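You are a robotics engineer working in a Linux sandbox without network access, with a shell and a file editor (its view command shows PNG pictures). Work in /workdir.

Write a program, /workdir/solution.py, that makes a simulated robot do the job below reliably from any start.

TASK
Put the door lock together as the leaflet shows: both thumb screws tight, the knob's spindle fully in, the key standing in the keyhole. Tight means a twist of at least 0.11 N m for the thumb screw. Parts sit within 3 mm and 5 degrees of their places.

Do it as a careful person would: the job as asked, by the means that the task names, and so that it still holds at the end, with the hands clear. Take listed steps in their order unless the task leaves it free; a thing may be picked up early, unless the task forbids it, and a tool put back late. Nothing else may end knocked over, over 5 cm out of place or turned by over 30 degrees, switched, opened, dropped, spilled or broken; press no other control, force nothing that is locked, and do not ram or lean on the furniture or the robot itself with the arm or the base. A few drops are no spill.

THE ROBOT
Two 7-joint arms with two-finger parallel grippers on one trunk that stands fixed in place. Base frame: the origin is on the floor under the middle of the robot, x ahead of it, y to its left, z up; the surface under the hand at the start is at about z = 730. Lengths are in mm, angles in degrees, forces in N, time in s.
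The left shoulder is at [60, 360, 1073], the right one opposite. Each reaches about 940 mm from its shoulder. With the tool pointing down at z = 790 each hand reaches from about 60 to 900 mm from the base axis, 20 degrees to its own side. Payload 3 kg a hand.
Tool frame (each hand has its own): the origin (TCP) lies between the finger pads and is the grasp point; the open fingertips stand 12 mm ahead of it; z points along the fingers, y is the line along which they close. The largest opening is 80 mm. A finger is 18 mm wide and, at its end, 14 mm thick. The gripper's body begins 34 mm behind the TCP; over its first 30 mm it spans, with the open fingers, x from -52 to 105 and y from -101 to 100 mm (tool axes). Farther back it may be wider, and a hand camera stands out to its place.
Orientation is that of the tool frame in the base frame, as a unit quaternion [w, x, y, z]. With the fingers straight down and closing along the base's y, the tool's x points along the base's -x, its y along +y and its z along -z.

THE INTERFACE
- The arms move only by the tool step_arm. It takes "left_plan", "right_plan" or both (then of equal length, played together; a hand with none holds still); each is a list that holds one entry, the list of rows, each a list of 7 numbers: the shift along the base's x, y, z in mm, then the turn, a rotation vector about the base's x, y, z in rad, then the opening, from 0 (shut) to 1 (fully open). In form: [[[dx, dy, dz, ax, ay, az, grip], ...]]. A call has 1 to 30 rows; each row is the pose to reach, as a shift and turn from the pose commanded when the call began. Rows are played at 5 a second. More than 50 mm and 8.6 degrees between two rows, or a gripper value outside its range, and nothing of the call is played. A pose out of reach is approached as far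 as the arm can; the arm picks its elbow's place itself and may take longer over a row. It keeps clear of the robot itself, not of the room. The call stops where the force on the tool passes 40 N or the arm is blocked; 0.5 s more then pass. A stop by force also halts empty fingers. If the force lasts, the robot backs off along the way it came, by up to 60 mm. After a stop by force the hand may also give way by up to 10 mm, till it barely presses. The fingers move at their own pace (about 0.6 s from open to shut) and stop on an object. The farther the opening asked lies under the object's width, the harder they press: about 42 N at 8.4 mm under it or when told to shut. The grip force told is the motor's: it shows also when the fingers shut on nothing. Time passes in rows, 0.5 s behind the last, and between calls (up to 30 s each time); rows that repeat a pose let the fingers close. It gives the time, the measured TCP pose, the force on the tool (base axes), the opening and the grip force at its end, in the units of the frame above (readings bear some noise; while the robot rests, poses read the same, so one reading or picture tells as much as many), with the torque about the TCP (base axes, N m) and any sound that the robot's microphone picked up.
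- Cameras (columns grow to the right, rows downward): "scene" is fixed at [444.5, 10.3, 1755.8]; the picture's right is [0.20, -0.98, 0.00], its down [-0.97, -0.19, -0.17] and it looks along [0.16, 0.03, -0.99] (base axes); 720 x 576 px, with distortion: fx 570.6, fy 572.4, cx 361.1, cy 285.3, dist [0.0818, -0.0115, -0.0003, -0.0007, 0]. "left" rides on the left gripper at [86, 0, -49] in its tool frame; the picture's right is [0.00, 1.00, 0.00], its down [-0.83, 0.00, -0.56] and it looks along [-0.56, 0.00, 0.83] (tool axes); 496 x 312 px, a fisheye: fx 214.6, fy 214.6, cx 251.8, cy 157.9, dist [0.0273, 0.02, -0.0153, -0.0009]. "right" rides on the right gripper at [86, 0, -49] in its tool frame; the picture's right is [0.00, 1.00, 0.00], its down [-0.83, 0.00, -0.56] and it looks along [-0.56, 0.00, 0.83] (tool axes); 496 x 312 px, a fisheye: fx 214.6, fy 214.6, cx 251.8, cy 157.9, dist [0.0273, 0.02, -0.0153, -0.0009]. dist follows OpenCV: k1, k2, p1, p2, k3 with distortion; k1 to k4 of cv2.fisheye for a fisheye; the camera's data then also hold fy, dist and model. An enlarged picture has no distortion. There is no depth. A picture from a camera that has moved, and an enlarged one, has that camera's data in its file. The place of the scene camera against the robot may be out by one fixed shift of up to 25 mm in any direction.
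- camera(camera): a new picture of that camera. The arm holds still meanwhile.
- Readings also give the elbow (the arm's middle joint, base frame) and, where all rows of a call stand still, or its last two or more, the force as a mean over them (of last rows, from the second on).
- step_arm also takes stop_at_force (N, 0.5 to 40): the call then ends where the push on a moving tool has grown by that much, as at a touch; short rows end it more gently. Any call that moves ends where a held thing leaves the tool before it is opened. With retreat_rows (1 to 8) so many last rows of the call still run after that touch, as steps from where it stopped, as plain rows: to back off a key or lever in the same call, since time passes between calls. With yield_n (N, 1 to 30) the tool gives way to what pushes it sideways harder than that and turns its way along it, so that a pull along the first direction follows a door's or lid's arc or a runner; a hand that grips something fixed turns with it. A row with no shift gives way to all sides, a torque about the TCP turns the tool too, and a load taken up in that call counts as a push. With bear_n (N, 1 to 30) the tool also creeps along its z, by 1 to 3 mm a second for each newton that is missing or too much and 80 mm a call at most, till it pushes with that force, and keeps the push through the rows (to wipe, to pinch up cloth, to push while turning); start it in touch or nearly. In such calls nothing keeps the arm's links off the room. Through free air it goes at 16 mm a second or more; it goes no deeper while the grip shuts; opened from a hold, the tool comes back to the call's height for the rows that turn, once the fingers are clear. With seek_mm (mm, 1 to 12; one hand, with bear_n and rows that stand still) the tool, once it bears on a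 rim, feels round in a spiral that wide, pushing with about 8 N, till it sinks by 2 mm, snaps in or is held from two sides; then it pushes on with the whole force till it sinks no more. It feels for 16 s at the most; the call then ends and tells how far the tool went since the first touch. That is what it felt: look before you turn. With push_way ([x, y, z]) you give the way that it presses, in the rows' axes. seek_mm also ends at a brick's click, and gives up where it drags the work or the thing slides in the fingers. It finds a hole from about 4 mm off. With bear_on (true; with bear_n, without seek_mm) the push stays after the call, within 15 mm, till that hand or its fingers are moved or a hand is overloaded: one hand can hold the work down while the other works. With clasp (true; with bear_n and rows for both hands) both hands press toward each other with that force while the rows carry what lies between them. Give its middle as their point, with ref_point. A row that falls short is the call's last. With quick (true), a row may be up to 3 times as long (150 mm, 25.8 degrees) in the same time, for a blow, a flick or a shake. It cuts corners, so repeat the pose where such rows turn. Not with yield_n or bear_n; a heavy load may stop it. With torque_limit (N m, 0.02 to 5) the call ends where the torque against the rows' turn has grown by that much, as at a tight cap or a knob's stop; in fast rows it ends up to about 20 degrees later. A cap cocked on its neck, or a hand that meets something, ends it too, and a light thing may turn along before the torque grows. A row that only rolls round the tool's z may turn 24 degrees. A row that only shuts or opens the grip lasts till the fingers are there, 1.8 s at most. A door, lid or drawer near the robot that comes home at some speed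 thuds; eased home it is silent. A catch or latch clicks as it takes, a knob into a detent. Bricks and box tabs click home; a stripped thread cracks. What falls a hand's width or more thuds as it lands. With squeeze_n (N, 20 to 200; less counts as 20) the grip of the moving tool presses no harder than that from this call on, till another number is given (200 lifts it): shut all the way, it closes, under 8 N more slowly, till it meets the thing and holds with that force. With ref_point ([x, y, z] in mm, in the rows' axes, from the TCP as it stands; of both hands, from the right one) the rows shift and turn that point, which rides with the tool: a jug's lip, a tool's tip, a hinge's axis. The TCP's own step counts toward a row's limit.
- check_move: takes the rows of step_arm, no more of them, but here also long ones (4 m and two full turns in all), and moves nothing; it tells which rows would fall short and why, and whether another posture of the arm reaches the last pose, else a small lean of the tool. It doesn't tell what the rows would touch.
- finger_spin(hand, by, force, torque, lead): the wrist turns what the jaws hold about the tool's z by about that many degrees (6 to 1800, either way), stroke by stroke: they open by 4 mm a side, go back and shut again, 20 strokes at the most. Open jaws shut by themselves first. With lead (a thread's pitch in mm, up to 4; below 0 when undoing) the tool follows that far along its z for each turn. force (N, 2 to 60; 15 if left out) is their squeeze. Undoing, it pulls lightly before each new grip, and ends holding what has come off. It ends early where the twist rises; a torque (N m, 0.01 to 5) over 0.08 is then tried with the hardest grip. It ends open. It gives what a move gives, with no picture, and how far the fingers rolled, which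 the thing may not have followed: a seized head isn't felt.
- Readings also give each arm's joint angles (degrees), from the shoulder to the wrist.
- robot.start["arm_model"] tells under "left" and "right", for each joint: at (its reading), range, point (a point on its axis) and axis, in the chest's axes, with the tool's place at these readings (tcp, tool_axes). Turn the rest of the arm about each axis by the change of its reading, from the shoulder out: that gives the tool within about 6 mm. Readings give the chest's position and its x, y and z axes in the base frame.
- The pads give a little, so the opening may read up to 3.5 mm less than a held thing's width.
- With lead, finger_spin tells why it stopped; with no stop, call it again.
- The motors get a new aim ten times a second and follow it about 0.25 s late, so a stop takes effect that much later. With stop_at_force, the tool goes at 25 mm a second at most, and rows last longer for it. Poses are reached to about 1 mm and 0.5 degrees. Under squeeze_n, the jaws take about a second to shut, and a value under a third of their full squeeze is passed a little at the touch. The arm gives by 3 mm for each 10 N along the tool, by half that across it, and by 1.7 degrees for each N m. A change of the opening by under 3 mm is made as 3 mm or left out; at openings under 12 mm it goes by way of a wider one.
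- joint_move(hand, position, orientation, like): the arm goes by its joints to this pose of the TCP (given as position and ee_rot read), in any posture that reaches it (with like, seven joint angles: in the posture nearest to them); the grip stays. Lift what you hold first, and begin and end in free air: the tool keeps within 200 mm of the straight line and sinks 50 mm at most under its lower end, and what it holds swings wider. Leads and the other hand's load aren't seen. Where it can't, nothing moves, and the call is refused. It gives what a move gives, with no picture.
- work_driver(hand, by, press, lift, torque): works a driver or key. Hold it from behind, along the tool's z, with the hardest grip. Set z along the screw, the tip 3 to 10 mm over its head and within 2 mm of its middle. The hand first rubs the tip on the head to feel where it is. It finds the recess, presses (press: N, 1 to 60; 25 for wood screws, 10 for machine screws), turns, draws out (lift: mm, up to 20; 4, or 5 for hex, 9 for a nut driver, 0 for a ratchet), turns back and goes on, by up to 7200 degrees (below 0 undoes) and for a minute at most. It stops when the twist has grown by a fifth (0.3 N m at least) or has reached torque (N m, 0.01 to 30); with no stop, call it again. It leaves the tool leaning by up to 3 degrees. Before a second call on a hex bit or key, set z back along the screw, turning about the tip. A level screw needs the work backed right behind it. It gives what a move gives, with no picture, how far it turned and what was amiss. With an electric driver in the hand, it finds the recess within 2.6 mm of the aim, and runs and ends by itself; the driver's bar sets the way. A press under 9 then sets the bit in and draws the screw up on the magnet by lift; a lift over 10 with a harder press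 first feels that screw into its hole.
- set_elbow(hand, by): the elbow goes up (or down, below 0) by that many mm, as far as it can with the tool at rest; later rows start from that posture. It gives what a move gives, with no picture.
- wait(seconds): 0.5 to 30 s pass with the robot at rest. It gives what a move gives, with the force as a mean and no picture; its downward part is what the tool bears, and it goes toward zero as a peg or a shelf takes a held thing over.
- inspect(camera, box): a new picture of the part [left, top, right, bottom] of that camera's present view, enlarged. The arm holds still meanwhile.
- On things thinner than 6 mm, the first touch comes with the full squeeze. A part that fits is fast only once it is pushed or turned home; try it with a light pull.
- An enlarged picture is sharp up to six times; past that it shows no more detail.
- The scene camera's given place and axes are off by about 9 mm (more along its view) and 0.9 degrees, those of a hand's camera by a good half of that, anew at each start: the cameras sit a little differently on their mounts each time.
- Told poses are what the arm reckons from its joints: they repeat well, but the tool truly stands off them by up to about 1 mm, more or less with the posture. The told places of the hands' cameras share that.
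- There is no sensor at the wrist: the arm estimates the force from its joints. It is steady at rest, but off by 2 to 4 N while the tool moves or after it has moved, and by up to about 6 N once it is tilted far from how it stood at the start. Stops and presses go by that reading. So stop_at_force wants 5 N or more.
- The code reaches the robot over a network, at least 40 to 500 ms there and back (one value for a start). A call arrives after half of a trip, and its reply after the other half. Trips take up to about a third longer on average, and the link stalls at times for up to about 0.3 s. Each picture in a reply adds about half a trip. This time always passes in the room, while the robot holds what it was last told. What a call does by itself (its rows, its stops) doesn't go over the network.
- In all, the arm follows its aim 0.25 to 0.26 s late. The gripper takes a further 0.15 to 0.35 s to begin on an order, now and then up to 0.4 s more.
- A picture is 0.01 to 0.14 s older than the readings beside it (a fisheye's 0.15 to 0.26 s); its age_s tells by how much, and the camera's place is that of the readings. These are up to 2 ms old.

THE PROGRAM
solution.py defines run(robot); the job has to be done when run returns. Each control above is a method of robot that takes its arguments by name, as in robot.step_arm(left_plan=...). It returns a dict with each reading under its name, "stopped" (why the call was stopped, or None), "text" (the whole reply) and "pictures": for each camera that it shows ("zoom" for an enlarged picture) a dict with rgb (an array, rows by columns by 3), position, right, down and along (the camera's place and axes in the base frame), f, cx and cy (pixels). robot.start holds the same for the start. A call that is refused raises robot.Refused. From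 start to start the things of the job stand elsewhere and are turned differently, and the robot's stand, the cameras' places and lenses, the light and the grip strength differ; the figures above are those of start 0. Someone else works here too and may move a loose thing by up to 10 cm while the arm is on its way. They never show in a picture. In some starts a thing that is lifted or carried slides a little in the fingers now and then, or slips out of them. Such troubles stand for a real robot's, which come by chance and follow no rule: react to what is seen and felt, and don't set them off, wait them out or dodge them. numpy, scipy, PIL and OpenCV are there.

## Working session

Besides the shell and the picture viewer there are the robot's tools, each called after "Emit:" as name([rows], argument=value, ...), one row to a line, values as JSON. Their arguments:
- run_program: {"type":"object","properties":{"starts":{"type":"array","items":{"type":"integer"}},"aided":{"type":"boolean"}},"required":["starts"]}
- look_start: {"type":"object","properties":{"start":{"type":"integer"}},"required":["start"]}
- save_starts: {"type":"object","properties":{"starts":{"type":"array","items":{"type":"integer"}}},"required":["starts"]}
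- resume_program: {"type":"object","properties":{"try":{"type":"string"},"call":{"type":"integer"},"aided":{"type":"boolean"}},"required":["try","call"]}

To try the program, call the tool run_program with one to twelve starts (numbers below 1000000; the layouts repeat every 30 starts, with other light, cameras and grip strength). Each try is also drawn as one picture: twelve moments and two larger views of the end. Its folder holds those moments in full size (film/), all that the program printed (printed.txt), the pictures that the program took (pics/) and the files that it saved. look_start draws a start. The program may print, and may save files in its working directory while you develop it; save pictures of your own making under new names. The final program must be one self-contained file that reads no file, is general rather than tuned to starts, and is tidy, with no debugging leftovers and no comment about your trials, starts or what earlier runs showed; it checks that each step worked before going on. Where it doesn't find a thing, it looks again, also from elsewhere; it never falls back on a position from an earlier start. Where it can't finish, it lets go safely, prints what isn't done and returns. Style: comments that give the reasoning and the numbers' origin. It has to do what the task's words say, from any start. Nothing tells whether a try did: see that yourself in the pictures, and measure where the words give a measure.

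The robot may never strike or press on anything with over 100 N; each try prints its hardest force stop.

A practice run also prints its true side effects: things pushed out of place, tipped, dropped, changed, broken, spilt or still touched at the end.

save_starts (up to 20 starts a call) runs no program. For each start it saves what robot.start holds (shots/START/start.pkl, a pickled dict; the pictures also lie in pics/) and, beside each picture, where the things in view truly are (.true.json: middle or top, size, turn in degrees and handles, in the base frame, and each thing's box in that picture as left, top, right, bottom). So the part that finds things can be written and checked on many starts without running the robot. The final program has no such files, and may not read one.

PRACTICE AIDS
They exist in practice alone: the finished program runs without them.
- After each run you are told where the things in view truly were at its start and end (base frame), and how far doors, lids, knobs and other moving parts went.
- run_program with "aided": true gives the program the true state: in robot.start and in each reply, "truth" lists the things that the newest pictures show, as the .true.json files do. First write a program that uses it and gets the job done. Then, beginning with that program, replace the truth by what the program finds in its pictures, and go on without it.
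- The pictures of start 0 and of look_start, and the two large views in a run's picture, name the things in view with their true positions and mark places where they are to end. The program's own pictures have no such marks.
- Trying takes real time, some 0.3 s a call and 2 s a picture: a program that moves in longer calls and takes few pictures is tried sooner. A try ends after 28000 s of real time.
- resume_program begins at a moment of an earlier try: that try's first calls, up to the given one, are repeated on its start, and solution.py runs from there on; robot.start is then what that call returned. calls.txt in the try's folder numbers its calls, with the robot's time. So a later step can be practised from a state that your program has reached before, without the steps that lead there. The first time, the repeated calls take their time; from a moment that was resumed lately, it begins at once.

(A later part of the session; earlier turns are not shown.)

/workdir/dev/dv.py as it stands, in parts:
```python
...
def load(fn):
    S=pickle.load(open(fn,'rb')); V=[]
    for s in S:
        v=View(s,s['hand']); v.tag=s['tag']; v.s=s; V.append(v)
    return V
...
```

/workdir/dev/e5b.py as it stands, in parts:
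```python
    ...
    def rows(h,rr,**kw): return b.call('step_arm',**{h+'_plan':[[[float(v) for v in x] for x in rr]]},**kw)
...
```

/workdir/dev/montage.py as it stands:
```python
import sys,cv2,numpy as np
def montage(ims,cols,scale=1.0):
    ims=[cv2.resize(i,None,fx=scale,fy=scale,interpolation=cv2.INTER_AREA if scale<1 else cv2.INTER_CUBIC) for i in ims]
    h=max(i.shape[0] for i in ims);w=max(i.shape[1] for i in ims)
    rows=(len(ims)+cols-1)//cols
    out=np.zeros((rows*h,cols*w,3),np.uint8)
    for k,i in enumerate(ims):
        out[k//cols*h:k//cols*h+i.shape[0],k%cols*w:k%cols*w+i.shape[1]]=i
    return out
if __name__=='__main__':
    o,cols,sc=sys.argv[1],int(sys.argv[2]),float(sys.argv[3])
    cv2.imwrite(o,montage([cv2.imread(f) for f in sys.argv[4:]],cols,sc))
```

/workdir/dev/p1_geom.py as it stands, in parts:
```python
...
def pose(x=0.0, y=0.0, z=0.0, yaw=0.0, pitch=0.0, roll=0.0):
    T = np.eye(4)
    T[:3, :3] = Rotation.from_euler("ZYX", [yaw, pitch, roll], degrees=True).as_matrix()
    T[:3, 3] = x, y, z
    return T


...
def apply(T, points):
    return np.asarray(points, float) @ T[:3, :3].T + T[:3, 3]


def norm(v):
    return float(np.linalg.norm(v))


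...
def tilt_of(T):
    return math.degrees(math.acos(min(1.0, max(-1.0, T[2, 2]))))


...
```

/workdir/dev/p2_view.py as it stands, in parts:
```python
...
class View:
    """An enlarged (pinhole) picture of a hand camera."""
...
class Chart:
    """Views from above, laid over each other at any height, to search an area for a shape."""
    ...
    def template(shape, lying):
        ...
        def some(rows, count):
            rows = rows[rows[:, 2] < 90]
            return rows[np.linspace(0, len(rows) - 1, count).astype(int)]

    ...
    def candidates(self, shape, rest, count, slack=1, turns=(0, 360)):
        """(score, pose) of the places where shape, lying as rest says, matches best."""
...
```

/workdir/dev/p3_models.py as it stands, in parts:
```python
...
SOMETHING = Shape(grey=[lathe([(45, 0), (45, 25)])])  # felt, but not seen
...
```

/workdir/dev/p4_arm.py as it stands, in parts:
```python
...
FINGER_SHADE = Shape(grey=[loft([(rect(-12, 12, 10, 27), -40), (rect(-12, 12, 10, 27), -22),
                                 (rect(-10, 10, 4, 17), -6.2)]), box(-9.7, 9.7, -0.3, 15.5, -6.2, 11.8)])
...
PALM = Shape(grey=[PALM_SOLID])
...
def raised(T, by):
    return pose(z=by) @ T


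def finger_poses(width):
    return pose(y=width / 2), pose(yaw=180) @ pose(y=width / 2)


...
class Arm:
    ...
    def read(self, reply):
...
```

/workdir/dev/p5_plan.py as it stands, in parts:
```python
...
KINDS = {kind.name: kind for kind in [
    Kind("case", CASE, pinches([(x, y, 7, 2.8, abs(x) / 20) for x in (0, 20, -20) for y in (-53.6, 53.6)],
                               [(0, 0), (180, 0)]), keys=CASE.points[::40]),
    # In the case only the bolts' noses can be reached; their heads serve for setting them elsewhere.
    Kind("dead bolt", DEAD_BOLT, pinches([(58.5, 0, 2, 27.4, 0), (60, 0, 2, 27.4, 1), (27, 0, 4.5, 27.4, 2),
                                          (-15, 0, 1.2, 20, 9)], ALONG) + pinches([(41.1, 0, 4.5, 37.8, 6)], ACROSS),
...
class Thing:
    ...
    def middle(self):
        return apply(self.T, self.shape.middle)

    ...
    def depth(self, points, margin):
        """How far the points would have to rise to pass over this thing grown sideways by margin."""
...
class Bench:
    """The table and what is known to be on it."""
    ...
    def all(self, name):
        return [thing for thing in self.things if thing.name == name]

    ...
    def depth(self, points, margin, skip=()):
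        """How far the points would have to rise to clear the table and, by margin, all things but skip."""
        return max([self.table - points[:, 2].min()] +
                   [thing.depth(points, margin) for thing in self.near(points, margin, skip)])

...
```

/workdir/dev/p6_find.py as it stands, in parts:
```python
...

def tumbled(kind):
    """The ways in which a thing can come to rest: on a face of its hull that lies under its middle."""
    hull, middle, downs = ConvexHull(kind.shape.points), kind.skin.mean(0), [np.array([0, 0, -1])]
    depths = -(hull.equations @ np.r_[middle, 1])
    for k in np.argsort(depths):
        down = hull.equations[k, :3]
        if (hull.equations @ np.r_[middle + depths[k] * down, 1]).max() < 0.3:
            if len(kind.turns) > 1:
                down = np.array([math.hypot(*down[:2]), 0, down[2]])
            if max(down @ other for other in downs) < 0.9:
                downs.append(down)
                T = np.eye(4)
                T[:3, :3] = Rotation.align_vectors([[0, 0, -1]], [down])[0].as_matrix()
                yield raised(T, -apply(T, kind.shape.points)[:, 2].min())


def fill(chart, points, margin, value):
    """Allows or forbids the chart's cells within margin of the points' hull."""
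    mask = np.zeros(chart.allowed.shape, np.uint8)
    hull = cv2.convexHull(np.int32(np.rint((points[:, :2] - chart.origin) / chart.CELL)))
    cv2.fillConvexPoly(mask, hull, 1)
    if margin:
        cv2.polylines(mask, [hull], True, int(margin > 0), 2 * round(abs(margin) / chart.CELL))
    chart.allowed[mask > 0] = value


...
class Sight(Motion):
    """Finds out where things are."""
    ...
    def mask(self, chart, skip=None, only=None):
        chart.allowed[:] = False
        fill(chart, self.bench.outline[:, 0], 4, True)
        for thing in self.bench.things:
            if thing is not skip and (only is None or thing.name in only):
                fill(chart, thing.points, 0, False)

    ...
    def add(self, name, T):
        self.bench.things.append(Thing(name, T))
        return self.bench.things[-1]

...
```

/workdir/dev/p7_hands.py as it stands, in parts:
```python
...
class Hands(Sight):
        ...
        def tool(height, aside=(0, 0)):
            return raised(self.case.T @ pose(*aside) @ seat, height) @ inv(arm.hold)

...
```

```bash
cd /workdir && grep -h -E 'STEP|CHECK' runs/025_*/log.txt | cut -c1-200 | head -50; echo; for d in runs/025_*; do echo $d; grep -E 'DROP|TROUBLE' $d/log.txt | cut -c1-200; done
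```

```text
[150s c79] STEP [[0.4, 0, 0, 0, 0, 0]] {} [0.8 0.6 0. ] [ 0.01 -0.   -0.  ]
[151s c82] STEP [[0.6, 0, 0, 0, 0, 0]] {} [0. 0. 0.] [-0. -0.  0.]
[153s c85] STEP [[1.4, 0, 0, 0, 0, 0]] {} [ 1.4  -0.72 -0.  ] [-0.01  0.   -0.01]
[154s c88] STEP [[3.3, 0, 0, 0, 0, 0]] {} [3.81 0.21 0.42] [ 0.01 -0.01  0.  ]
[155s c91] STEP [[-3.7, 2.3, 0, 0, 0, 0]] {} [-3.8   2.29 -0.31] [-0.  0. -0.]
[157s c94] STEP [[0, 0, 0, 0, 0, 0.00873]] {'ref_point': [50, 0, 0]} [-0.    0.16  0.1 ] [ 0.  -0.   0.5]
[158s c97] STEP [[0, 0, 0, 0, 0, -0.00873]] {} [-0.   -0.   -0.01] [-0.  0. -0.]
[159s c100] STEP [[0, 0, 0, 0, 0, 0.00873]] {'ref_point': [0, 30, 0]} [0. 0. 0.] [0. 0. 0.]
[161s c103] STEP [[0, 0, 0, 0, 0, -0.00873]] {'ref_point': [0, -150, 0]} [-0. -0. -0.] [-0.  0.  0.]
[162s c106] STEP [[0.4, 0.4, 0, 0, 0, 0]] {'ref_point': [1, 0, 0]} [ 0.18  0.   -0.13] [ 0.01  0.02 -0.01]
[163s c109] STEP [[0, 0, 0, 0, 0, 0.003]] {} [0. 0. 0.] [0. 0. 0.]
[164s c112] STEP [[0, 0, 0, 0, 0, 0.012]] {} [0.4  0.55 0.12] [ 0.01 -0.01  0.49]
[166s c115] STEP [[0.4, 0, -5, 0, 0, 0]] {} [-0.22  0.12 -5.44] [0.   0.03 0.01]
[167s c118] STEP [[0.4, 0.7, -5, 0, 0, 0]] {'stop_at_force': 7} [ 1.01  0.06 -4.69] [-0.02 -0.01 -0.02]
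[168s c121] STEP [[0, 0, 10, 0, 0, 0]] {} [0.11 0.17 9.82] [-0.   -0.01 -0.02]
[168s c122] CHECK 180 20.806761926355875
[168s c123] CHECK 120 -8.806761926355875
[168s c124] CHECK 90 21.193238073644125
[168s c125] CHECK -120 80.80676192635585
[168s c126] CHECK -90 67.7215300643253
[168s c127] CHECK 60 -24.750260384228568
[158s c75] STEP [[0.4, 0, 0, 0, 0, 0]] {} [-0.    0.09  0.  ] [ 0.01 -0.   -0.02]
[160s c78] STEP [[0.6, 0, 0, 0, 0, 0]] {} [ 0.89 -0.57  0.09] [0.   0.01 0.02]
[162s c81] STEP [[1.4, 0, 0, 0, 0, 0]] {} [ 1.19  0.8  -0.21] [-0.    0.01 -0.  ]
[165s c84] STEP [[3.3, 0, 0, 0, 0, 0]] {} [ 3.19 -0.01 -0.11] [ 0.    0.01 -0.01]
[167s c87] STEP [[-3.7, 2.3, 0, 0, 0, 0]] {} [-3.09  2.19 -0.19] [-0.02 -0.01  0.  ]
[169s c90] STEP [[0, 0, 0, 0, 0, 0.00873]] {'ref_point': [50, 0, 0]} [-0.28 -0.06  0.24] [ 0.01 -0.03  0.49]
[172s c93] STEP [[0, 0, 0, 0, 0, -0.00873]] {} [ 0.29 -0.03 -0.32] [ 0.01  0.02 -0.49]
[174s c96] STEP [[0, 0, 0, 0, 0, 0.00873]] {'ref_point': [0, 30, 0]} [-0.19  0.02  0.23] [-0.02 -0.02  0.49]
[176s c99] STEP [[0, 0, 0, 0, 0, -0.00873]] {'ref_point': [0, -150, 0]} [ 0.89 -0.32 -0.02] [ 0.02  0.01 -0.49]
[179s c102] STEP [[0.4, 0.4, 0, 0, 0, 0]] {'ref_point': [1, 0, 0]} [0.9  0.07 0.3 ] [-0.01  0.   -0.02]
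[181s c105] STEP [[0, 0, 0, 0, 0, 0.003]] {} [ 0.   0.  -0.1] [-0.  0.  0.]
[183s c108] STEP [[0, 0, 0, 0, 0, 0.012]] {} [-0.02  0.09 -0.22] [-0.01  0.01  0.87]
[186s c111] STEP [[0.4, 0, -5, 0, 0, 0]] {} [-0.1   0.32 -4.8 ] [ 0.   -0.    0.01]
[188s c114] STEP [[0.4, 0.7, -5, 0, 0, 0]] {'stop_at_force': 7} [ 0.39  0.67 -5.02] [-0.    0.01 -0.02]
[190s c117] STEP [[0, 0, 10, 0, 0, 0]] {} [-0.09 -0.16  9.62] [ 0.02 -0.01  0.01]
[190s c118] CHECK 180 20.806761926355875
[190s c119] CHECK 120 -8.806761926355875
[190s c120] CHECK 90 21.193238073644125
[190s c121] CHECK -120 80.80676192635585
[190s c122] CHECK -90 67.74923166016765
[190s c123] CHECK 60 -24.728311005095406

runs/025_start61
[160s c86] DROP thumb screw from [ 701.37 -190.76  790.82] [([705.0, -179.0, 737.0], 61)]
[217s c122] DROP thumb screw from [ 689.22 -200.16  790.53] [([689.0, -201.0, 776.0], 0)]
[274s c157] DROP key from [ 678.54 -242.04  838.65] [([624.0, -283.0, 734.0], 89)]
[328s c192] DROP follower from [691.53  44.48 777.42] [([692.0, 44.0, 742.0], 0)]
[385s c229] DROP spring from [618.22 204.83 775.46] [([620.0, 205.0, 737.0], 0)]
[438s c263] DROP lever from [727.4  162.06 771.32] [([725.0, 168.0, 731.0], 0)]
[490s c297] DROP lever from [750.9  204.15 771.12] [([752.0, 206.0, 743.0], 0)]
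[541s c332] DROP lever from [759.24 182.5  771.21] [([761.0, 181.0, 734.0], 4)]
[593s c370] DROP dead bolt from [626.15 274.35 776.05] [([628.0, 279.0, 737.0], 0)]
[652s c411] DROP latch bolt from [689.45 266.93 775.51] [([693.0, 268.0, 737.0], 0)]
[710s c445] DROP knob from [ 594.93 -151.8   805.95] [([596.0, -152.0, 767.0], 0)]
runs/025_start63
[152s c89] DROP thumb screw from [633.7  -99.61 790.7 ] [([634.0, -100.0, 740.0], 0)]
[211s c126] DROP thumb screw from [657.53 -93.24 789.71] [([620.0, -100.0, 738.0], 90)]
[267s c162] DROP key from [714.7   37.78 818.44] [([670.0, 31.0, 756.0], 70)]
[318s c201] DROP follower from [659.47 296.28 785.61] [([659.0, 296.0, 739.0], 0)]
[375s c237] DROP spring from [639.28 183.36 787.19] [([640.0, 183.0, 737.0], 0)]
[426s c271] DROP lever from [745.23 151.68 782.12] [([745.0, 151.0, 731.0], 0)]
[473s c305] DROP lever from [729.88  85.86 782.74] [([727.0, 69.0, 736.0], 177)]
[519s c341] DROP lever from [755.29 192.29 782.95] [([736.0, 142.0, 734.0], 171)]
[566s c383] DROP dead bolt from [660.23 389.99 788.29] [([661.0, 390.0, 737.0], 0)]
[614s c419] DROP latch bolt from [649.75  42.64 788.6 ] [([578.0, 55.0, 735.0], 177)]
[669s c461] DROP knob from [718.65 -20.21 818.13] [([719.0, -22.0, 767.0], 0)]
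runs/025_start67
[165s c84] DROP thumb screw from [652.74 -67.19 790.44] [([650.0, -23.0, 743.0], 180)]
[227s c120] DROP thumb screw from [ 662.39 -255.98  790.61] [([663.0, -257.0, 767.0], 0)]
[289s c155] DROP key from [ 660.23 -223.73  829.77] [([608.0, -242.0, 753.0], 123)]
[350s c190] DROP follower from [633.09  51.17 777.59] [([653.0, 32.0, 739.0], 90)]
[408s c224] DROP spring from [808.42  19.59 776.14] [([819.0, 21.0, 734.0], 96)]
[466s c258] DROP lever from [648.85  -1.84 772.27] [([649.0, -3.0, 738.0], 21)]
[534s c298] DROP lever from [710.37 121.62 771.97] [([704.0, 119.0, 734.0], 4)]
[591s c332] DROP lever from [693.65  72.13 771.95] [([691.0, 103.0, 734.0], 167)]
[654s c370] DROP dead bolt from [686.8  125.22 776.9 ] [([708.0, 115.0, 742.0], 174)]
[712s c407] DROP latch bolt from [654.99 297.71 777.18] [([652.0, 301.0, 737.0], 0)]
[775s c442] DROP knob from [ 582.35 -263.94  815.68] [([604.0, -315.0, 745.0], 72)]
runs/025_start69
[173s c87] DROP thumb screw from [713.18 -61.56 789.35] [([714.0, -62.0, 740.0], 0)]
[239s c124] DROP thumb screw from [722.36 -77.22 790.25] [([722.0, -78.0, 740.0], 0)]
[302s c159] DROP key from [762.75  33.91 817.34] [([727.0, 25.0, 734.0], 89)]
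[366s c194] DROP spring from [791.59  68.65 782.67] [([793.0, 68.0, 740.0], 0)]
[427s c228] DROP lever from [792.77  91.69 771.43] [([789.0, 101.0, 734.0], 0)]
[484s c262] DROP lever from [760.37 298.51 771.86] [([760.0, 262.0, 731.0], 180)]
[541s c298] DROP lever from [758.69 277.31 772.9 ] []
[564s c315] DROP dead bolt from [658.73 325.56 777.45] [([659.0, 325.0, 737.0], 0)]
[630s c354] DROP latch bolt from [804.38  79.28 775.9 ] [([816.0, 74.0, 751.0], 18)]
[692s c389] DROP knob from [771.43  17.05 812.87] [([721.0, -4.0, 746.0], 72)]
runs/025_start70
[192s c144] DROP thumb screw from [672.24 -88.05 789.88] [([672.0, -87.0, 740.0], 0)]
[245s c180] DROP thumb screw from [ 670.26 -200.51  790.36] [([681.0, -191.0, 774.0], 90)]
[299s c215] DROP key from [ 688.41 -218.62  836.93] [([634.0, -308.0, 734.0], 89)]
[351s c250] DROP follower from [806.1   31.14 776.31] [([806.0, 30.0, 739.0], 0)]
[409s c286] DROP spring from [748.75 -41.27 774.71] [([748.0, -41.0, 740.0], 0)]
[464s c322] DROP lever from [810.05 315.65 770.91] [([809.0, 315.0, 743.0], 0)]
[512s c356] DROP lever from [754.02 127.41 770.77] [([760.0, 118.0, 731.0], 0)]
[559s c390] DROP dead bolt from [666.14 107.36 775.71] [([664.0, 106.0, 737.0], 0)]
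[610s c425] DROP knob from [ 723.28 -384.24  835.57] [([724.0, -385.0, 767.0], 0)]
runs/025_start72
[145s c84] DROP thumb screw from [ 648.62 -205.59  791.26] [([657.0, -173.0, 740.0], 180)]
[198s c120] DROP thumb screw from [ 673.55 -151.9   816.76] [([676.0, -143.0, 737.0], 61)]
[252s c155] DROP key from [ 649.39 -215.11  842.28] [([612.0, -211.0, 734.0], 89)]
[306s c190] DROP follower from [722.03  -8.31 778.16] [([699.0, 6.0, 739.0], 0)]
[362s c227] DROP spring from [657.9  -55.9  776.24] [([658.0, -57.0, 740.0], 0)]
[417s c263] DROP lever from [734.69 111.5  772.62] [([734.0, 111.0, 731.0], 0)]
[466s c297] DROP lever from [714.68 -22.96 771.53] [([715.0, -42.0, 737.0], 176)]
[522s c335] DROP lever from [710.84 -46.35 773.46] []
[543s c352] DROP dead bolt from [649.92  76.41 777.12] [([655.0, 69.0, 739.0], 1)]
[592s c391] DROP latch bolt from [693.43  48.07 776.94] [([706.0, 58.0, 755.0], 90)]
[644s c426] DROP knob from [ 649.46 -154.44  817.34] [([650.0, -155.0, 767.0], 0)]
runs/025_start74
[221s c140] DROP thumb screw from [676.35 -38.05 790.13] [([678.0, -60.0, 738.0], 90)]
[287s c176] DROP thumb screw from [ 653.53 -192.34  789.89] [([654.0, -193.0, 740.0], 0)]
[353s c211] DROP key from [676.08 -65.69 817.18] [([653.0, -56.0, 734.0], 88)]
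[397s c233] TROUBLE follower the follower is not where it was
[431s c253] DROP spring from [669.83   2.91 776.63] [([705.0, 4.0, 739.0], 161)]
[497s c290] DROP lever from [729.51  89.44 773.19] [([748.0, 130.0, 731.0], 0)]
[556s c324] DROP lever from [703.35  41.74 772.11] [([706.0, 43.0, 736.0], 10)]
[615s c358] DROP lever from [725.76  64.91 772.08] [([724.0, 59.0, 734.0], 0)]
[676s c394] DROP dead bolt from [658.92  57.57 776.32] [([663.0, 51.0, 753.0], 9)]
[738s c429] DROP latch bolt from [709.37 -15.69 786.26] [([696.0, -13.0, 746.0], 94)]
[798s c463] DROP knob from [ 614.26 -459.3   817.65] [([615.0, -460.0, 767.0], 0)]
runs/025_start77
[147s c87] DROP thumb screw from [638.89 -95.97 790.05] [([627.0, -102.0, 738.0], 90)]
[210s c124] DROP thumb screw from [733.21 -27.85 790.12] [([722.0, -36.0, 741.0], 90)]
[268s c160] DROP key from [ 636.81 -157.7   818.56] [([620.0, -99.0, 734.0], 89)]
[322s c195] DROP follower from [834.89 219.95 776.84] [([895.0, 229.0, 739.0], 180)]
[359s c219] TROUBLE spring the spring is not where it was
[384s c239] DROP lever from [753.68   0.48 772.27] [([758.0, -10.0, 736.0], 177)]
[438s c274] DROP lever from [784.    98.58 771.05] [([784.0, 97.0, 754.0], 0)]
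[486s c310] DROP dead bolt from [663.28 105.93 786.38] [([669.0, 102.0, 737.0], 0)]
[537s c347] DROP latch bolt from [677.2  155.79 787.12] [([705.0, 151.0, 745.0], 90)]
[591s c382] DROP knob from [ 686.42 -169.18  817.69] [([686.0, -169.0, 767.0], 0)]
```

```bash
cd /workdir && cat dev/lib.py | head -70; grep -h -A1 'check_move' runs/025_start70/log.txt | cut -c1-330 | head -14
cat > dev/drops.py <<'E'
exec(open('/workdir/dev/lib.py').read())
import glob
class A: pass
def load_drop(f):
    d=pickle.load(open(f,'rb')); arms={}
    for n,(m,w) in zip(('left','right'),d['arms']):
        a=A(); a.mounting,a.wood,a.name=m,w,n; arms[n]=a
    def views(L):
        out=[]
        for p in L:
            v=View(p,arms[p['arm']]); v.blockers=[(PALM,v.tool),*((FINGER_SHADE,v.tool@T) for T in finger_poses(80))]; out.append(v)
        return out
    d['over'],d['close']=views(d['over']),views(d['close']); d['file']=f
    return d
FILES=sorted(glob.glob('/workdir/runs/025_*/drop_*.pkl'),key=lambda f:(f.split('/')[-2],int(f.split('_')[-1][:-4])))
E
cat > /tmp/a.py <<'E'
exec(open('/workdir/dev/drops.py').read())
ims=[]
for k,f in enumerate(FILES):
    d=load_drop(f); t=d['truth']
    if k==0: print(t)
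    if t['tilt']>3:
        v=d['close'][0]; im=cv2.resize(v.rgb[:,:,::-1],(200,200),interpolation=cv2.INTER_AREA).copy()
        cv2.putText(im,f"{k} {d['name']} {t['tilt']}",(3,14),0,0.45,(255,0,0),1); ims.append(im)
print(len(FILES),len(ims),len(d['over']),len(d['close']))
while len(ims)%7: ims.append(ims[0]*0)
cv2.imwrite('/workdir/out/m.png',np.vstack([np.hstack(ims[i:i+7]) for i in range(0,len(ims),7)]))
E
OMP_NUM_THREADS=1 python3 /tmp/a.py
```

```text
import sys,pickle,glob,json,time,types
sys.path.insert(0,'/workdir/dev')
import os
for f in ('p1_geom','p2_view','p3_models','p4_arm','p5_plan','p6_find','p7_hands','p8_job'):
    if os.path.exists(f'/workdir/dev/{f}.py'): exec(compile(open(f'/workdir/dev/{f}.py').read(),f,'exec'))
from montage import montage
np.set_printoptions(precision=2,suppress=True,linewidth=200)
def pics(d,pat='*_zoom.json'):
    out=[]
    for f in sorted(glob.glob(d+'/pics/'+pat)):
        p=json.load(open(f)); p['rgb']=cv2.imread(f[:-4]+'png')[:,:,::-1].copy(); p['file']=f; out.append(p)
    return out
def fakearm(n): return types.SimpleNamespace(name=n,mounting=np.eye(4))
def survey(n,wide=False):
    d=[d for k in ('009','011','012','013') for d in glob.glob(f'/workdir/runs/{k}_start{n}')][0]
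    A=[fakearm('left'),fakearm('right')]
    V=[View(p,A[i//10]) for i,p in enumerate(pics(d)) if wide or p['f']>500]
    if os.path.exists(f'/workdir/dev/cal/{n}.pkl'):
        for a,x in zip(A,pickle.load(open(f'/workdir/dev/cal/{n}.pkl','rb'))): a.mounting=nudge(x)
    for a in A: a.wood=np.median(np.vstack([hues(v.tone[::8,::8]).reshape(-1,2) for v in V if v.arm is a]),0)
    return V
def truth(n):
    out={}
    for c in ('scene','left','right'):
        for x in json.load(open(f'/workdir/shots/{n}/pics/000_{c}.true.json'))['things']: out[(x['name'],tuple(x['centre']))]=x
    return list(out.values())
def draw(v,items,scale=2,label=None,crop=False,dots=True):
    im=cv2.resize(v.rgb[:,:,::-1],None,fx=scale,fy=scale,interpolation=cv2.INTER_CUBIC); U=[]
    for k,(shape,T) in enumerate(items):
        p,d=v.samples(shape,T,[x for j,x in enumerate(items) if j!=k],spacing=4)
        uv=v.pixels(apply(inv(v.camera)@T,p)); U.append(uv)
        for p in uv if dots else []: cv2.circle(im,tuple(np.int32(((p+0.5)*scale-0.5)*16)),10,[(255,0,0),(0,0,255),(0,200,0),(255,0,255)][k%4],-1,cv2.LINE_AA,4)
    if crop and len(U[0]):
        lo=np.maximum(U[0].min(0)-15,0)*scale; hi=(U[0].max(0)+15)*scale; im=im[int(lo[1]):int(hi[1]),int(lo[0]):int(hi[0])].copy()
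    if label is not None: cv2.putText(im,str(label),(5,20),0,0.6,(255,0,0),2)
    return im
def true_things(truth):
    names = {'lock case': 'case', 'lock lever': 'lever', 'square-holed follower': 'follower', 'latch spring': 'spring', 'lock cover': 'cover', 'door knob': 'knob', 'iron key': 'key','lock leaflet':'leaflet'}
    out = []
    for t in truth:
        n = names.get(t['name'], t['name'])
        if n not in KINDS: continue
        sh = KINDS[n].shape; z = t['foot_top_z'][0]
        T=pose(*t['centre'][:2], z, t['yaw']) @ pose(*-sh.middle[:2])
        if n=='leaflet': T=pose(*t['centre'][:2], z, t['yaw']+90) @ pose(*-sh.middle[:2])
        if t['tilt']>2:
            if n=='knob': T=pose(*t['centre'], t['yaw'],t['tilt']) @ pose(*-sh.middle)
            else: T=pose(*t['centre'], t['yaw']) @ pose(*-sh.middle)
        out.append(Thing(n,T))
    return out
class FakeRobot:
    def __init__(s,n): s.start=pickle.load(open(f'/workdir/shots/{n}/start.pkl','rb'))
def plot(B,extra=(),scale=0.45):
    im=np.full((int(700*scale),int(1400*scale),3),255,np.uint8)
    px=lambda P:np.int32(np.c_[700-P[:,1],1150-P[:,0]]*scale)
    if B.outline is not None: cv2.polylines(im,[px(B.outline.reshape(-1,2))],True,(0,150,0))
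    for t,c in [(t,(0,0,0)) for t in B.things]+[(t,(0,0,255)) for t in extra]:
        for q in px(t.points): 
            if 0<=q[1]<im.shape[0] and 0<=q[0]<im.shape[1]: im[q[1],q[0]]=c
    return im
[168s c122]   ! check_move {} left hand would fall short: row 1 (row 1: joint 5 at its end (1 is at the shoulder); short by 14.0 mm and 12.0 degrees; no clear posture reaches the last pose from here; it does with the tool turned by [6.0, -3.0, 13.0] degrees about the base axes)
[168s c122] CHECK 180 20.806761926355875
[168s c123]   ! check_move {} every row is in reach
[168s c123] CHECK 120 -8.806761926355875
[168s c124]   ! check_move {} every row is in reach
[168s c124] CHECK 90 21.193238073644125
[168s c125]   ! check_move {} every row is in reach
[168s c125] CHECK -120 80.80676192635585
[168s c126]   ! check_move {} every row is in reach
[168s c126] CHECK -90 67.7215300643253
[168s c127]   ! check_move {} left hand would fall short: row 1 (row 1: the arm is stretched; short by 24.0 mm and 9.0 degrees; no clear posture reaches the last pose from here; it does with the tool turned by [-12.0, -7.0, 27.0] degrees about the base axes)
[168s c127] CHECK 60 -24.750260384228568
{'name': 'thumb screw', 'centre': [705.0, -179.0, 737.0], 'size': [16.0, 16.0, 20.0], 'yaw': -111.0, 'tilt': 61, 'foot_top_z': [724.0, 749.0]}
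80 40 8 3
```

View /workdir/out/m.png

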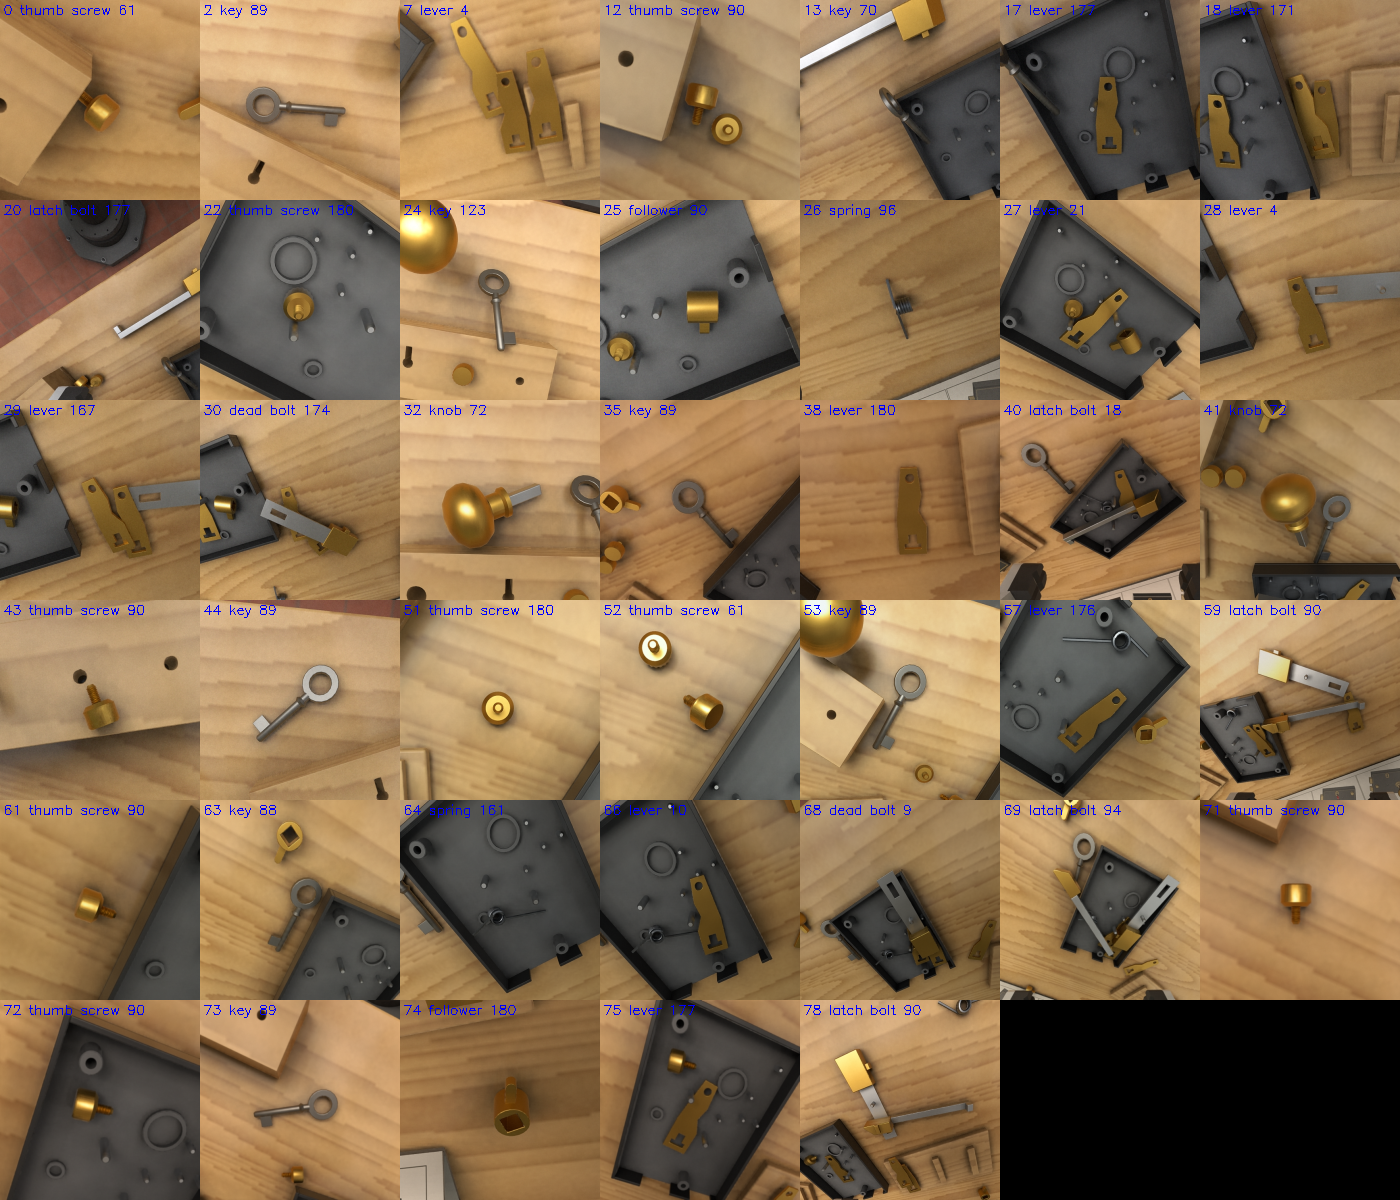

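```bash
cd /workdir && cat >> dev/drops.py <<'E'
def sight_for(d):
    S=Sight.__new__(Sight); S.arms=[]; S.bench=Bench([],d['table']); S.bench.outline=d['outline']
    for n,T in d['things']:
        if n!='something': S.add(n,T)
    S.case=S.bench.all('case')[0]; S.ghosts=[apply(T,SOMETHING.middle) for n,T in d['things'] if n=='something']
    return S
E
cat > /tmp/a.py <<'E'
exec(open('/workdir/dev/drops.py').read())
for n in ('thumb screw','key','follower','spring','lever','dead bolt','latch bolt','knob'): print(n,[round(tilt_of(T)) for T in tumbled(KINDS[n])])
par=int(sys.argv[1])
for k,f in list(enumerate(FILES))[par::2]:
    d=load_drop(f); t=d['truth']; S=sight_for(d); t0=time.time(); name=d['name']; shape=KINDS[name].shape
    chart=Chart(d['over'],d['table'],d['area']); S.mask(chart,only=['leaflet'])
    found=[]
    for rest in [pose(),*tumbled(KINDS[name])]:
        for h in (0,9,22,36):
            found+=chart.candidates(shape,raised(rest,h),3,2)
    found.sort(key=lambda e:-e[0]); spots=[]
    for s,T in found:
        c=apply(T,shape.middle)
        if all(norm((c-o)[:2])>20 for _,o in spots): spots.append((s,c))
    c0=np.array(t['centre']); desc=[]
    for s,c in spots[:6]:
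        lab='TRUE%.0f'%norm((c-c0)[:2]) if norm((c-c0)[:2])<15 else 'ghost' if any(norm((c-g)[:2])<25 for g in S.ghosts) else next((o.name for o in sorted(S.bench.things,key=lambda o:-o.middle[2]) if o.depth(c[None]*[1,1,0],6)>0),'-')
        desc.append(f'{lab} {s:.2f}')
        if lab.startswith('TRUE'): break
    print(k,name,t['tilt'],int(c0[2]-730),'|',', '.join(desc),f'{time.time()-t0:.0f}s',flush=True)
E
(OMP_NUM_THREADS=1 timeout 570 python3 /tmp/a.py 0 > /tmp/o0 & OMP_NUM_THREADS=1 timeout 570 python3 /tmp/a.py 1 > /tmp/o1; wait); head -8 /tmp/o0; cat /tmp/o0 /tmp/o1 | grep '|' | sort -n
```

```text
thumb screw [60, 180, 90]
key [89, 89, 88, 88, 80, 89, 171]
follower [90, 90, 180, 90, 90, 145, 143, 90, 90, 48, 48, 90]
spring [90, 97, 27, 155, 174, 154, 134]
lever [180, 90, 90, 90, 90]
dead bolt [179, 124, 90, 90, 90]
latch bolt [177, 90, 90, 90]
knob [71, 180, 107, 137]
0 thumb screw 61 7 | thumb screw 0.83, screw holder 0.78, follower 0.76, cover 0.74, TRUE4 0.74 1s
1 thumb screw 0 46 | TRUE1 0.79 1s
2 key 89 4 | TRUE3 0.71 3s
3 follower 0 12 | TRUE1 0.82 3s
4 spring 0 7 | TRUE0 0.71 4sTraceback (most recent call last):
  File "/tmp/a.py", line 10, in <module>
    found+=chart.candidates(shape,raised(rest,h),3,2)
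           ~~~~~~~~~~~~~~~~^^^^^^^^^^^^^^^^^^^^^^^^^^
  File "p2_view", line 285, in candidates
  File "p2_view", line 280, in template
  File "p2_view", line 269, in some
IndexError: index 0 is out of bounds for axis 0 with size 0
Traceback (most recent call last):
  File "/tmp/a.py", line 10, in <module>
    found+=chart.candidates(shape,raised(rest,h),3,2)
           ~~~~~~~~~~~~~~~~^^^^^^^^^^^^^^^^^^^^^^^^^^
  File "p2_view", line 285, in candidates
  File "p2_view", line 280, in template
  File "p2_view", line 269, in some
IndexError: index 0 is out of bounds for axis 0 with size 0
```

```bash
cd /workdir && python3 - <<'E'
s=open('dev/p6_find.py').read()
old=s[s.index('def tumbled(kind):'):s.index('def fill(')]
new='''def tumbled(kind):
    """The ways in which a fallen thing comes to rest: low, on a face of its hull that lies under its middle."""
    hull, middle, downs = ConvexHull(kind.shape.points), kind.skin.mean(0), [np.array([0, 0, -1])]
    depths = -(hull.equations @ np.r_[middle, 1])
    for k in np.argsort(depths):
        down = hull.equations[k, :3]
        if depths[k] < 2.5 * depths.min() and (hull.equations @ np.r_[middle + depths[k] * down, 1]).max() < 0.3:
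            if len(kind.turns) > 1:
                down = np.array([math.hypot(*down[:2]), 0, down[2]])
            if max(down @ other for other in downs) < 0.88:
                downs.append(down)
                T = np.eye(4)
                T[:3, :3] = Rotation.align_vectors([[0, 0, -1]], [down])[0].as_matrix()
                yield raised(T, -apply(T, kind.shape.points)[:, 2].min())


'''
open('dev/p6_find.py','w').write(s.replace(old,new))
s=open('dev/p2_view.py').read()
s=s.replace("rows = rows[rows[:, 2] < 90]","rows = rows[rows[:, 2] < rows[:, 2].min() + 90]")
open('dev/p2_view.py','w').write(s)
E
(OMP_NUM_THREADS=1 timeout 570 python3 /tmp/a.py 0 > /tmp/o0 & OMP_NUM_THREADS=1 timeout 570 python3 /tmp/a.py 1 > /tmp/o1; wait); head -8 /tmp/o0; cat /tmp/o0 /tmp/o1 | grep '|' | sort -n
```

```text
thumb screw [60, 180, 90]
key [89, 89, 80]
follower [90, 90, 180, 90, 90, 145, 143, 90, 90, 48, 48, 90]
spring [90, 97, 43, 155, 175, 154, 134]
lever [180]
dead bolt [179]
latch bolt [177, 90]
knob [71, 180, 107, 137]
0 thumb screw 61 7 | thumb screw 0.83, screw holder 0.78, follower 0.76, cover 0.74, TRUE4 0.74 1s
1 thumb screw 0 46 | TRUE1 0.79 1s
2 key 89 4 | TRUE3 0.71 2s
3 follower 0 12 | TRUE1 0.82 3s
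4 spring 0 7 | TRUE0 0.71 4s
5 lever 0 1 | lever 0.70, lever 0.69, TRUE2 0.64 1s
6 lever 0 13 | ghost 0.67, lever 0.66, TRUE1 0.63 1s
7 lever 4 4 | ghost 0.67, TRUE1 0.61 1s
8 dead bolt 0 7 | TRUE1 0.83 1s
9 latch bolt 0 7 | TRUE1 0.84 2s
10 knob 0 37 | TRUE1 0.93 3s
11 thumb screw 0 10 | TRUE2 0.92 1s
12 thumb screw 90 8 | ghost 0.83, TRUE5 0.73 1s
13 key 70 26 | latch bolt 0.71, latch bolt 0.70, - 0.63, - 0.59, TRUE3 0.57 3s
14 follower 0 9 | TRUE1 0.79 3s
15 spring 0 7 | latch bolt 0.75, TRUE3 0.68 4s
16 lever 0 1 | TRUE1 0.76 1s
17 lever 177 6 | TRUE1 0.83 1s
18 lever 171 4 | ghost 0.84, TRUE3 0.72 1s
19 dead bolt 0 7 | TRUE5 0.83 1s
20 latch bolt 177 5 | TRUE0 0.84 3s
21 knob 0 37 | TRUE2 0.85 3s
22 thumb screw 180 13 | TRUE1 0.81 1s
23 thumb screw 0 37 | TRUE1 0.94 1s
24 key 123 23 | - 0.69, screw holder 0.61, case 0.59, cover 0.57, cover 0.56, cover 0.54 2s
25 follower 90 9 | TRUE4 0.71 3s
26 spring 96 4 | case 0.66, leaflet 0.64, leaflet 0.64, case 0.62, dead bolt 0.62, TRUE5 0.58 4s
27 lever 21 8 | TRUE1 0.75 1s
28 lever 4 4 | ghost 0.78, lever 0.75, TRUE1 0.72 1s
29 lever 167 4 | ghost 0.78, TRUE1 0.68 1s
30 dead bolt 174 12 | TRUE1 0.69 1s
31 latch bolt 0 7 | TRUE2 0.81 2s
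32 knob 72 15 | TRUE3 0.75 2s
33 thumb screw 0 10 | thumb screw 0.84, follower 0.81, TRUE1 0.79 1s
34 thumb screw 0 10 | follower 0.83, ghost 0.77, cover 0.77, cover 0.65, screw holder 0.52, cover 0.47 1s
35 key 89 4 | latch bolt 0.71, latch bolt 0.71, TRUE2 0.70 2s
36 spring 0 10 | latch bolt 0.72, latch bolt 0.71, latch bolt 0.69, - 0.64, case 0.60, - 0.60 4s
37 lever 0 4 | TRUE2 0.80 1s
38 lever 180 1 | lever 0.74, TRUE1 0.74 1s
39 dead bolt 0 7 | TRUE1 0.84 2s
40 latch bolt 18 21 | TRUE1 0.61 3s
41 knob 72 16 | TRUE1 0.70 4s
42 thumb screw 0 10 | TRUE1 0.88 1s
43 thumb screw 90 44 | ghost 0.92, cover 0.81, TRUE1 0.79 2s
44 key 89 4 | TRUE1 0.77 2s
45 follower 0 9 | TRUE1 0.68 3s
46 spring 0 10 | case 0.64, case 0.63, case 0.62, - 0.62, - 0.62, case 0.60 4s
47 lever 0 13 | lever 0.79, TRUE1 0.74 1s
48 lever 0 1 | ghost 0.70, TRUE1 0.68 1s
49 dead bolt 0 7 | TRUE3 0.77 1s
50 knob 0 37 | TRUE1 0.85 2s
51 thumb screw 180 10 | TRUE1 0.87 1s
52 thumb screw 61 7 | ghost 0.81, TRUE3 0.73 1s
53 key 89 4 | TRUE1 0.68 2s
54 follower 0 9 | TRUE1 0.73 3s
55 spring 0 10 | - 0.67, - 0.65, - 0.64, - 0.61, ghost 0.61, case 0.61 4s
56 lever 0 1 | lever 0.74, TRUE1 0.72 1s
57 lever 176 7 | TRUE1 0.81 1s
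58 dead bolt 1 9 | TRUE2 0.72 1s
59 latch bolt 90 25 | TRUE1 0.72 2s
60 knob 0 37 | TRUE1 0.90 2s
61 thumb screw 90 8 | follower 0.74, TRUE4 0.66 1s
62 thumb screw 0 10 | TRUE1 0.89 1s
63 key 88 4 | TRUE1 0.66 2s
64 spring 161 9 | latch bolt 0.64, latch bolt 0.63, latch bolt 0.63, case 0.62, case 0.62, case 0.59 4s
65 lever 0 1 | lever 0.74, lever 0.73, TRUE1 0.66 1s
66 lever 10 6 | TRUE1 0.79 1s
67 lever 0 4 | TRUE2 0.79 1s
68 dead bolt 9 23 | TRUE5 0.66 1s
69 latch bolt 94 16 | TRUE6 0.59 2s
70 knob 0 37 | TRUE1 0.91 2s
71 thumb screw 90 8 | cover 0.75, TRUE5 0.75 1s
72 thumb screw 90 11 | ghost 0.74, cover 0.72, TRUE6 0.69 1s
73 key 89 4 | TRUE1 0.70 2s
74 follower 180 9 | TRUE2 0.64 3s
75 lever 177 6 | TRUE2 0.82 1s
76 lever 0 24 | ghost 0.81, TRUE2 0.66 1s
77 dead bolt 0 7 | TRUE2 0.73 1s
78 latch bolt 90 15 | TRUE1 0.78 3s
79 knob 0 37 | TRUE2 0.84 3s
```

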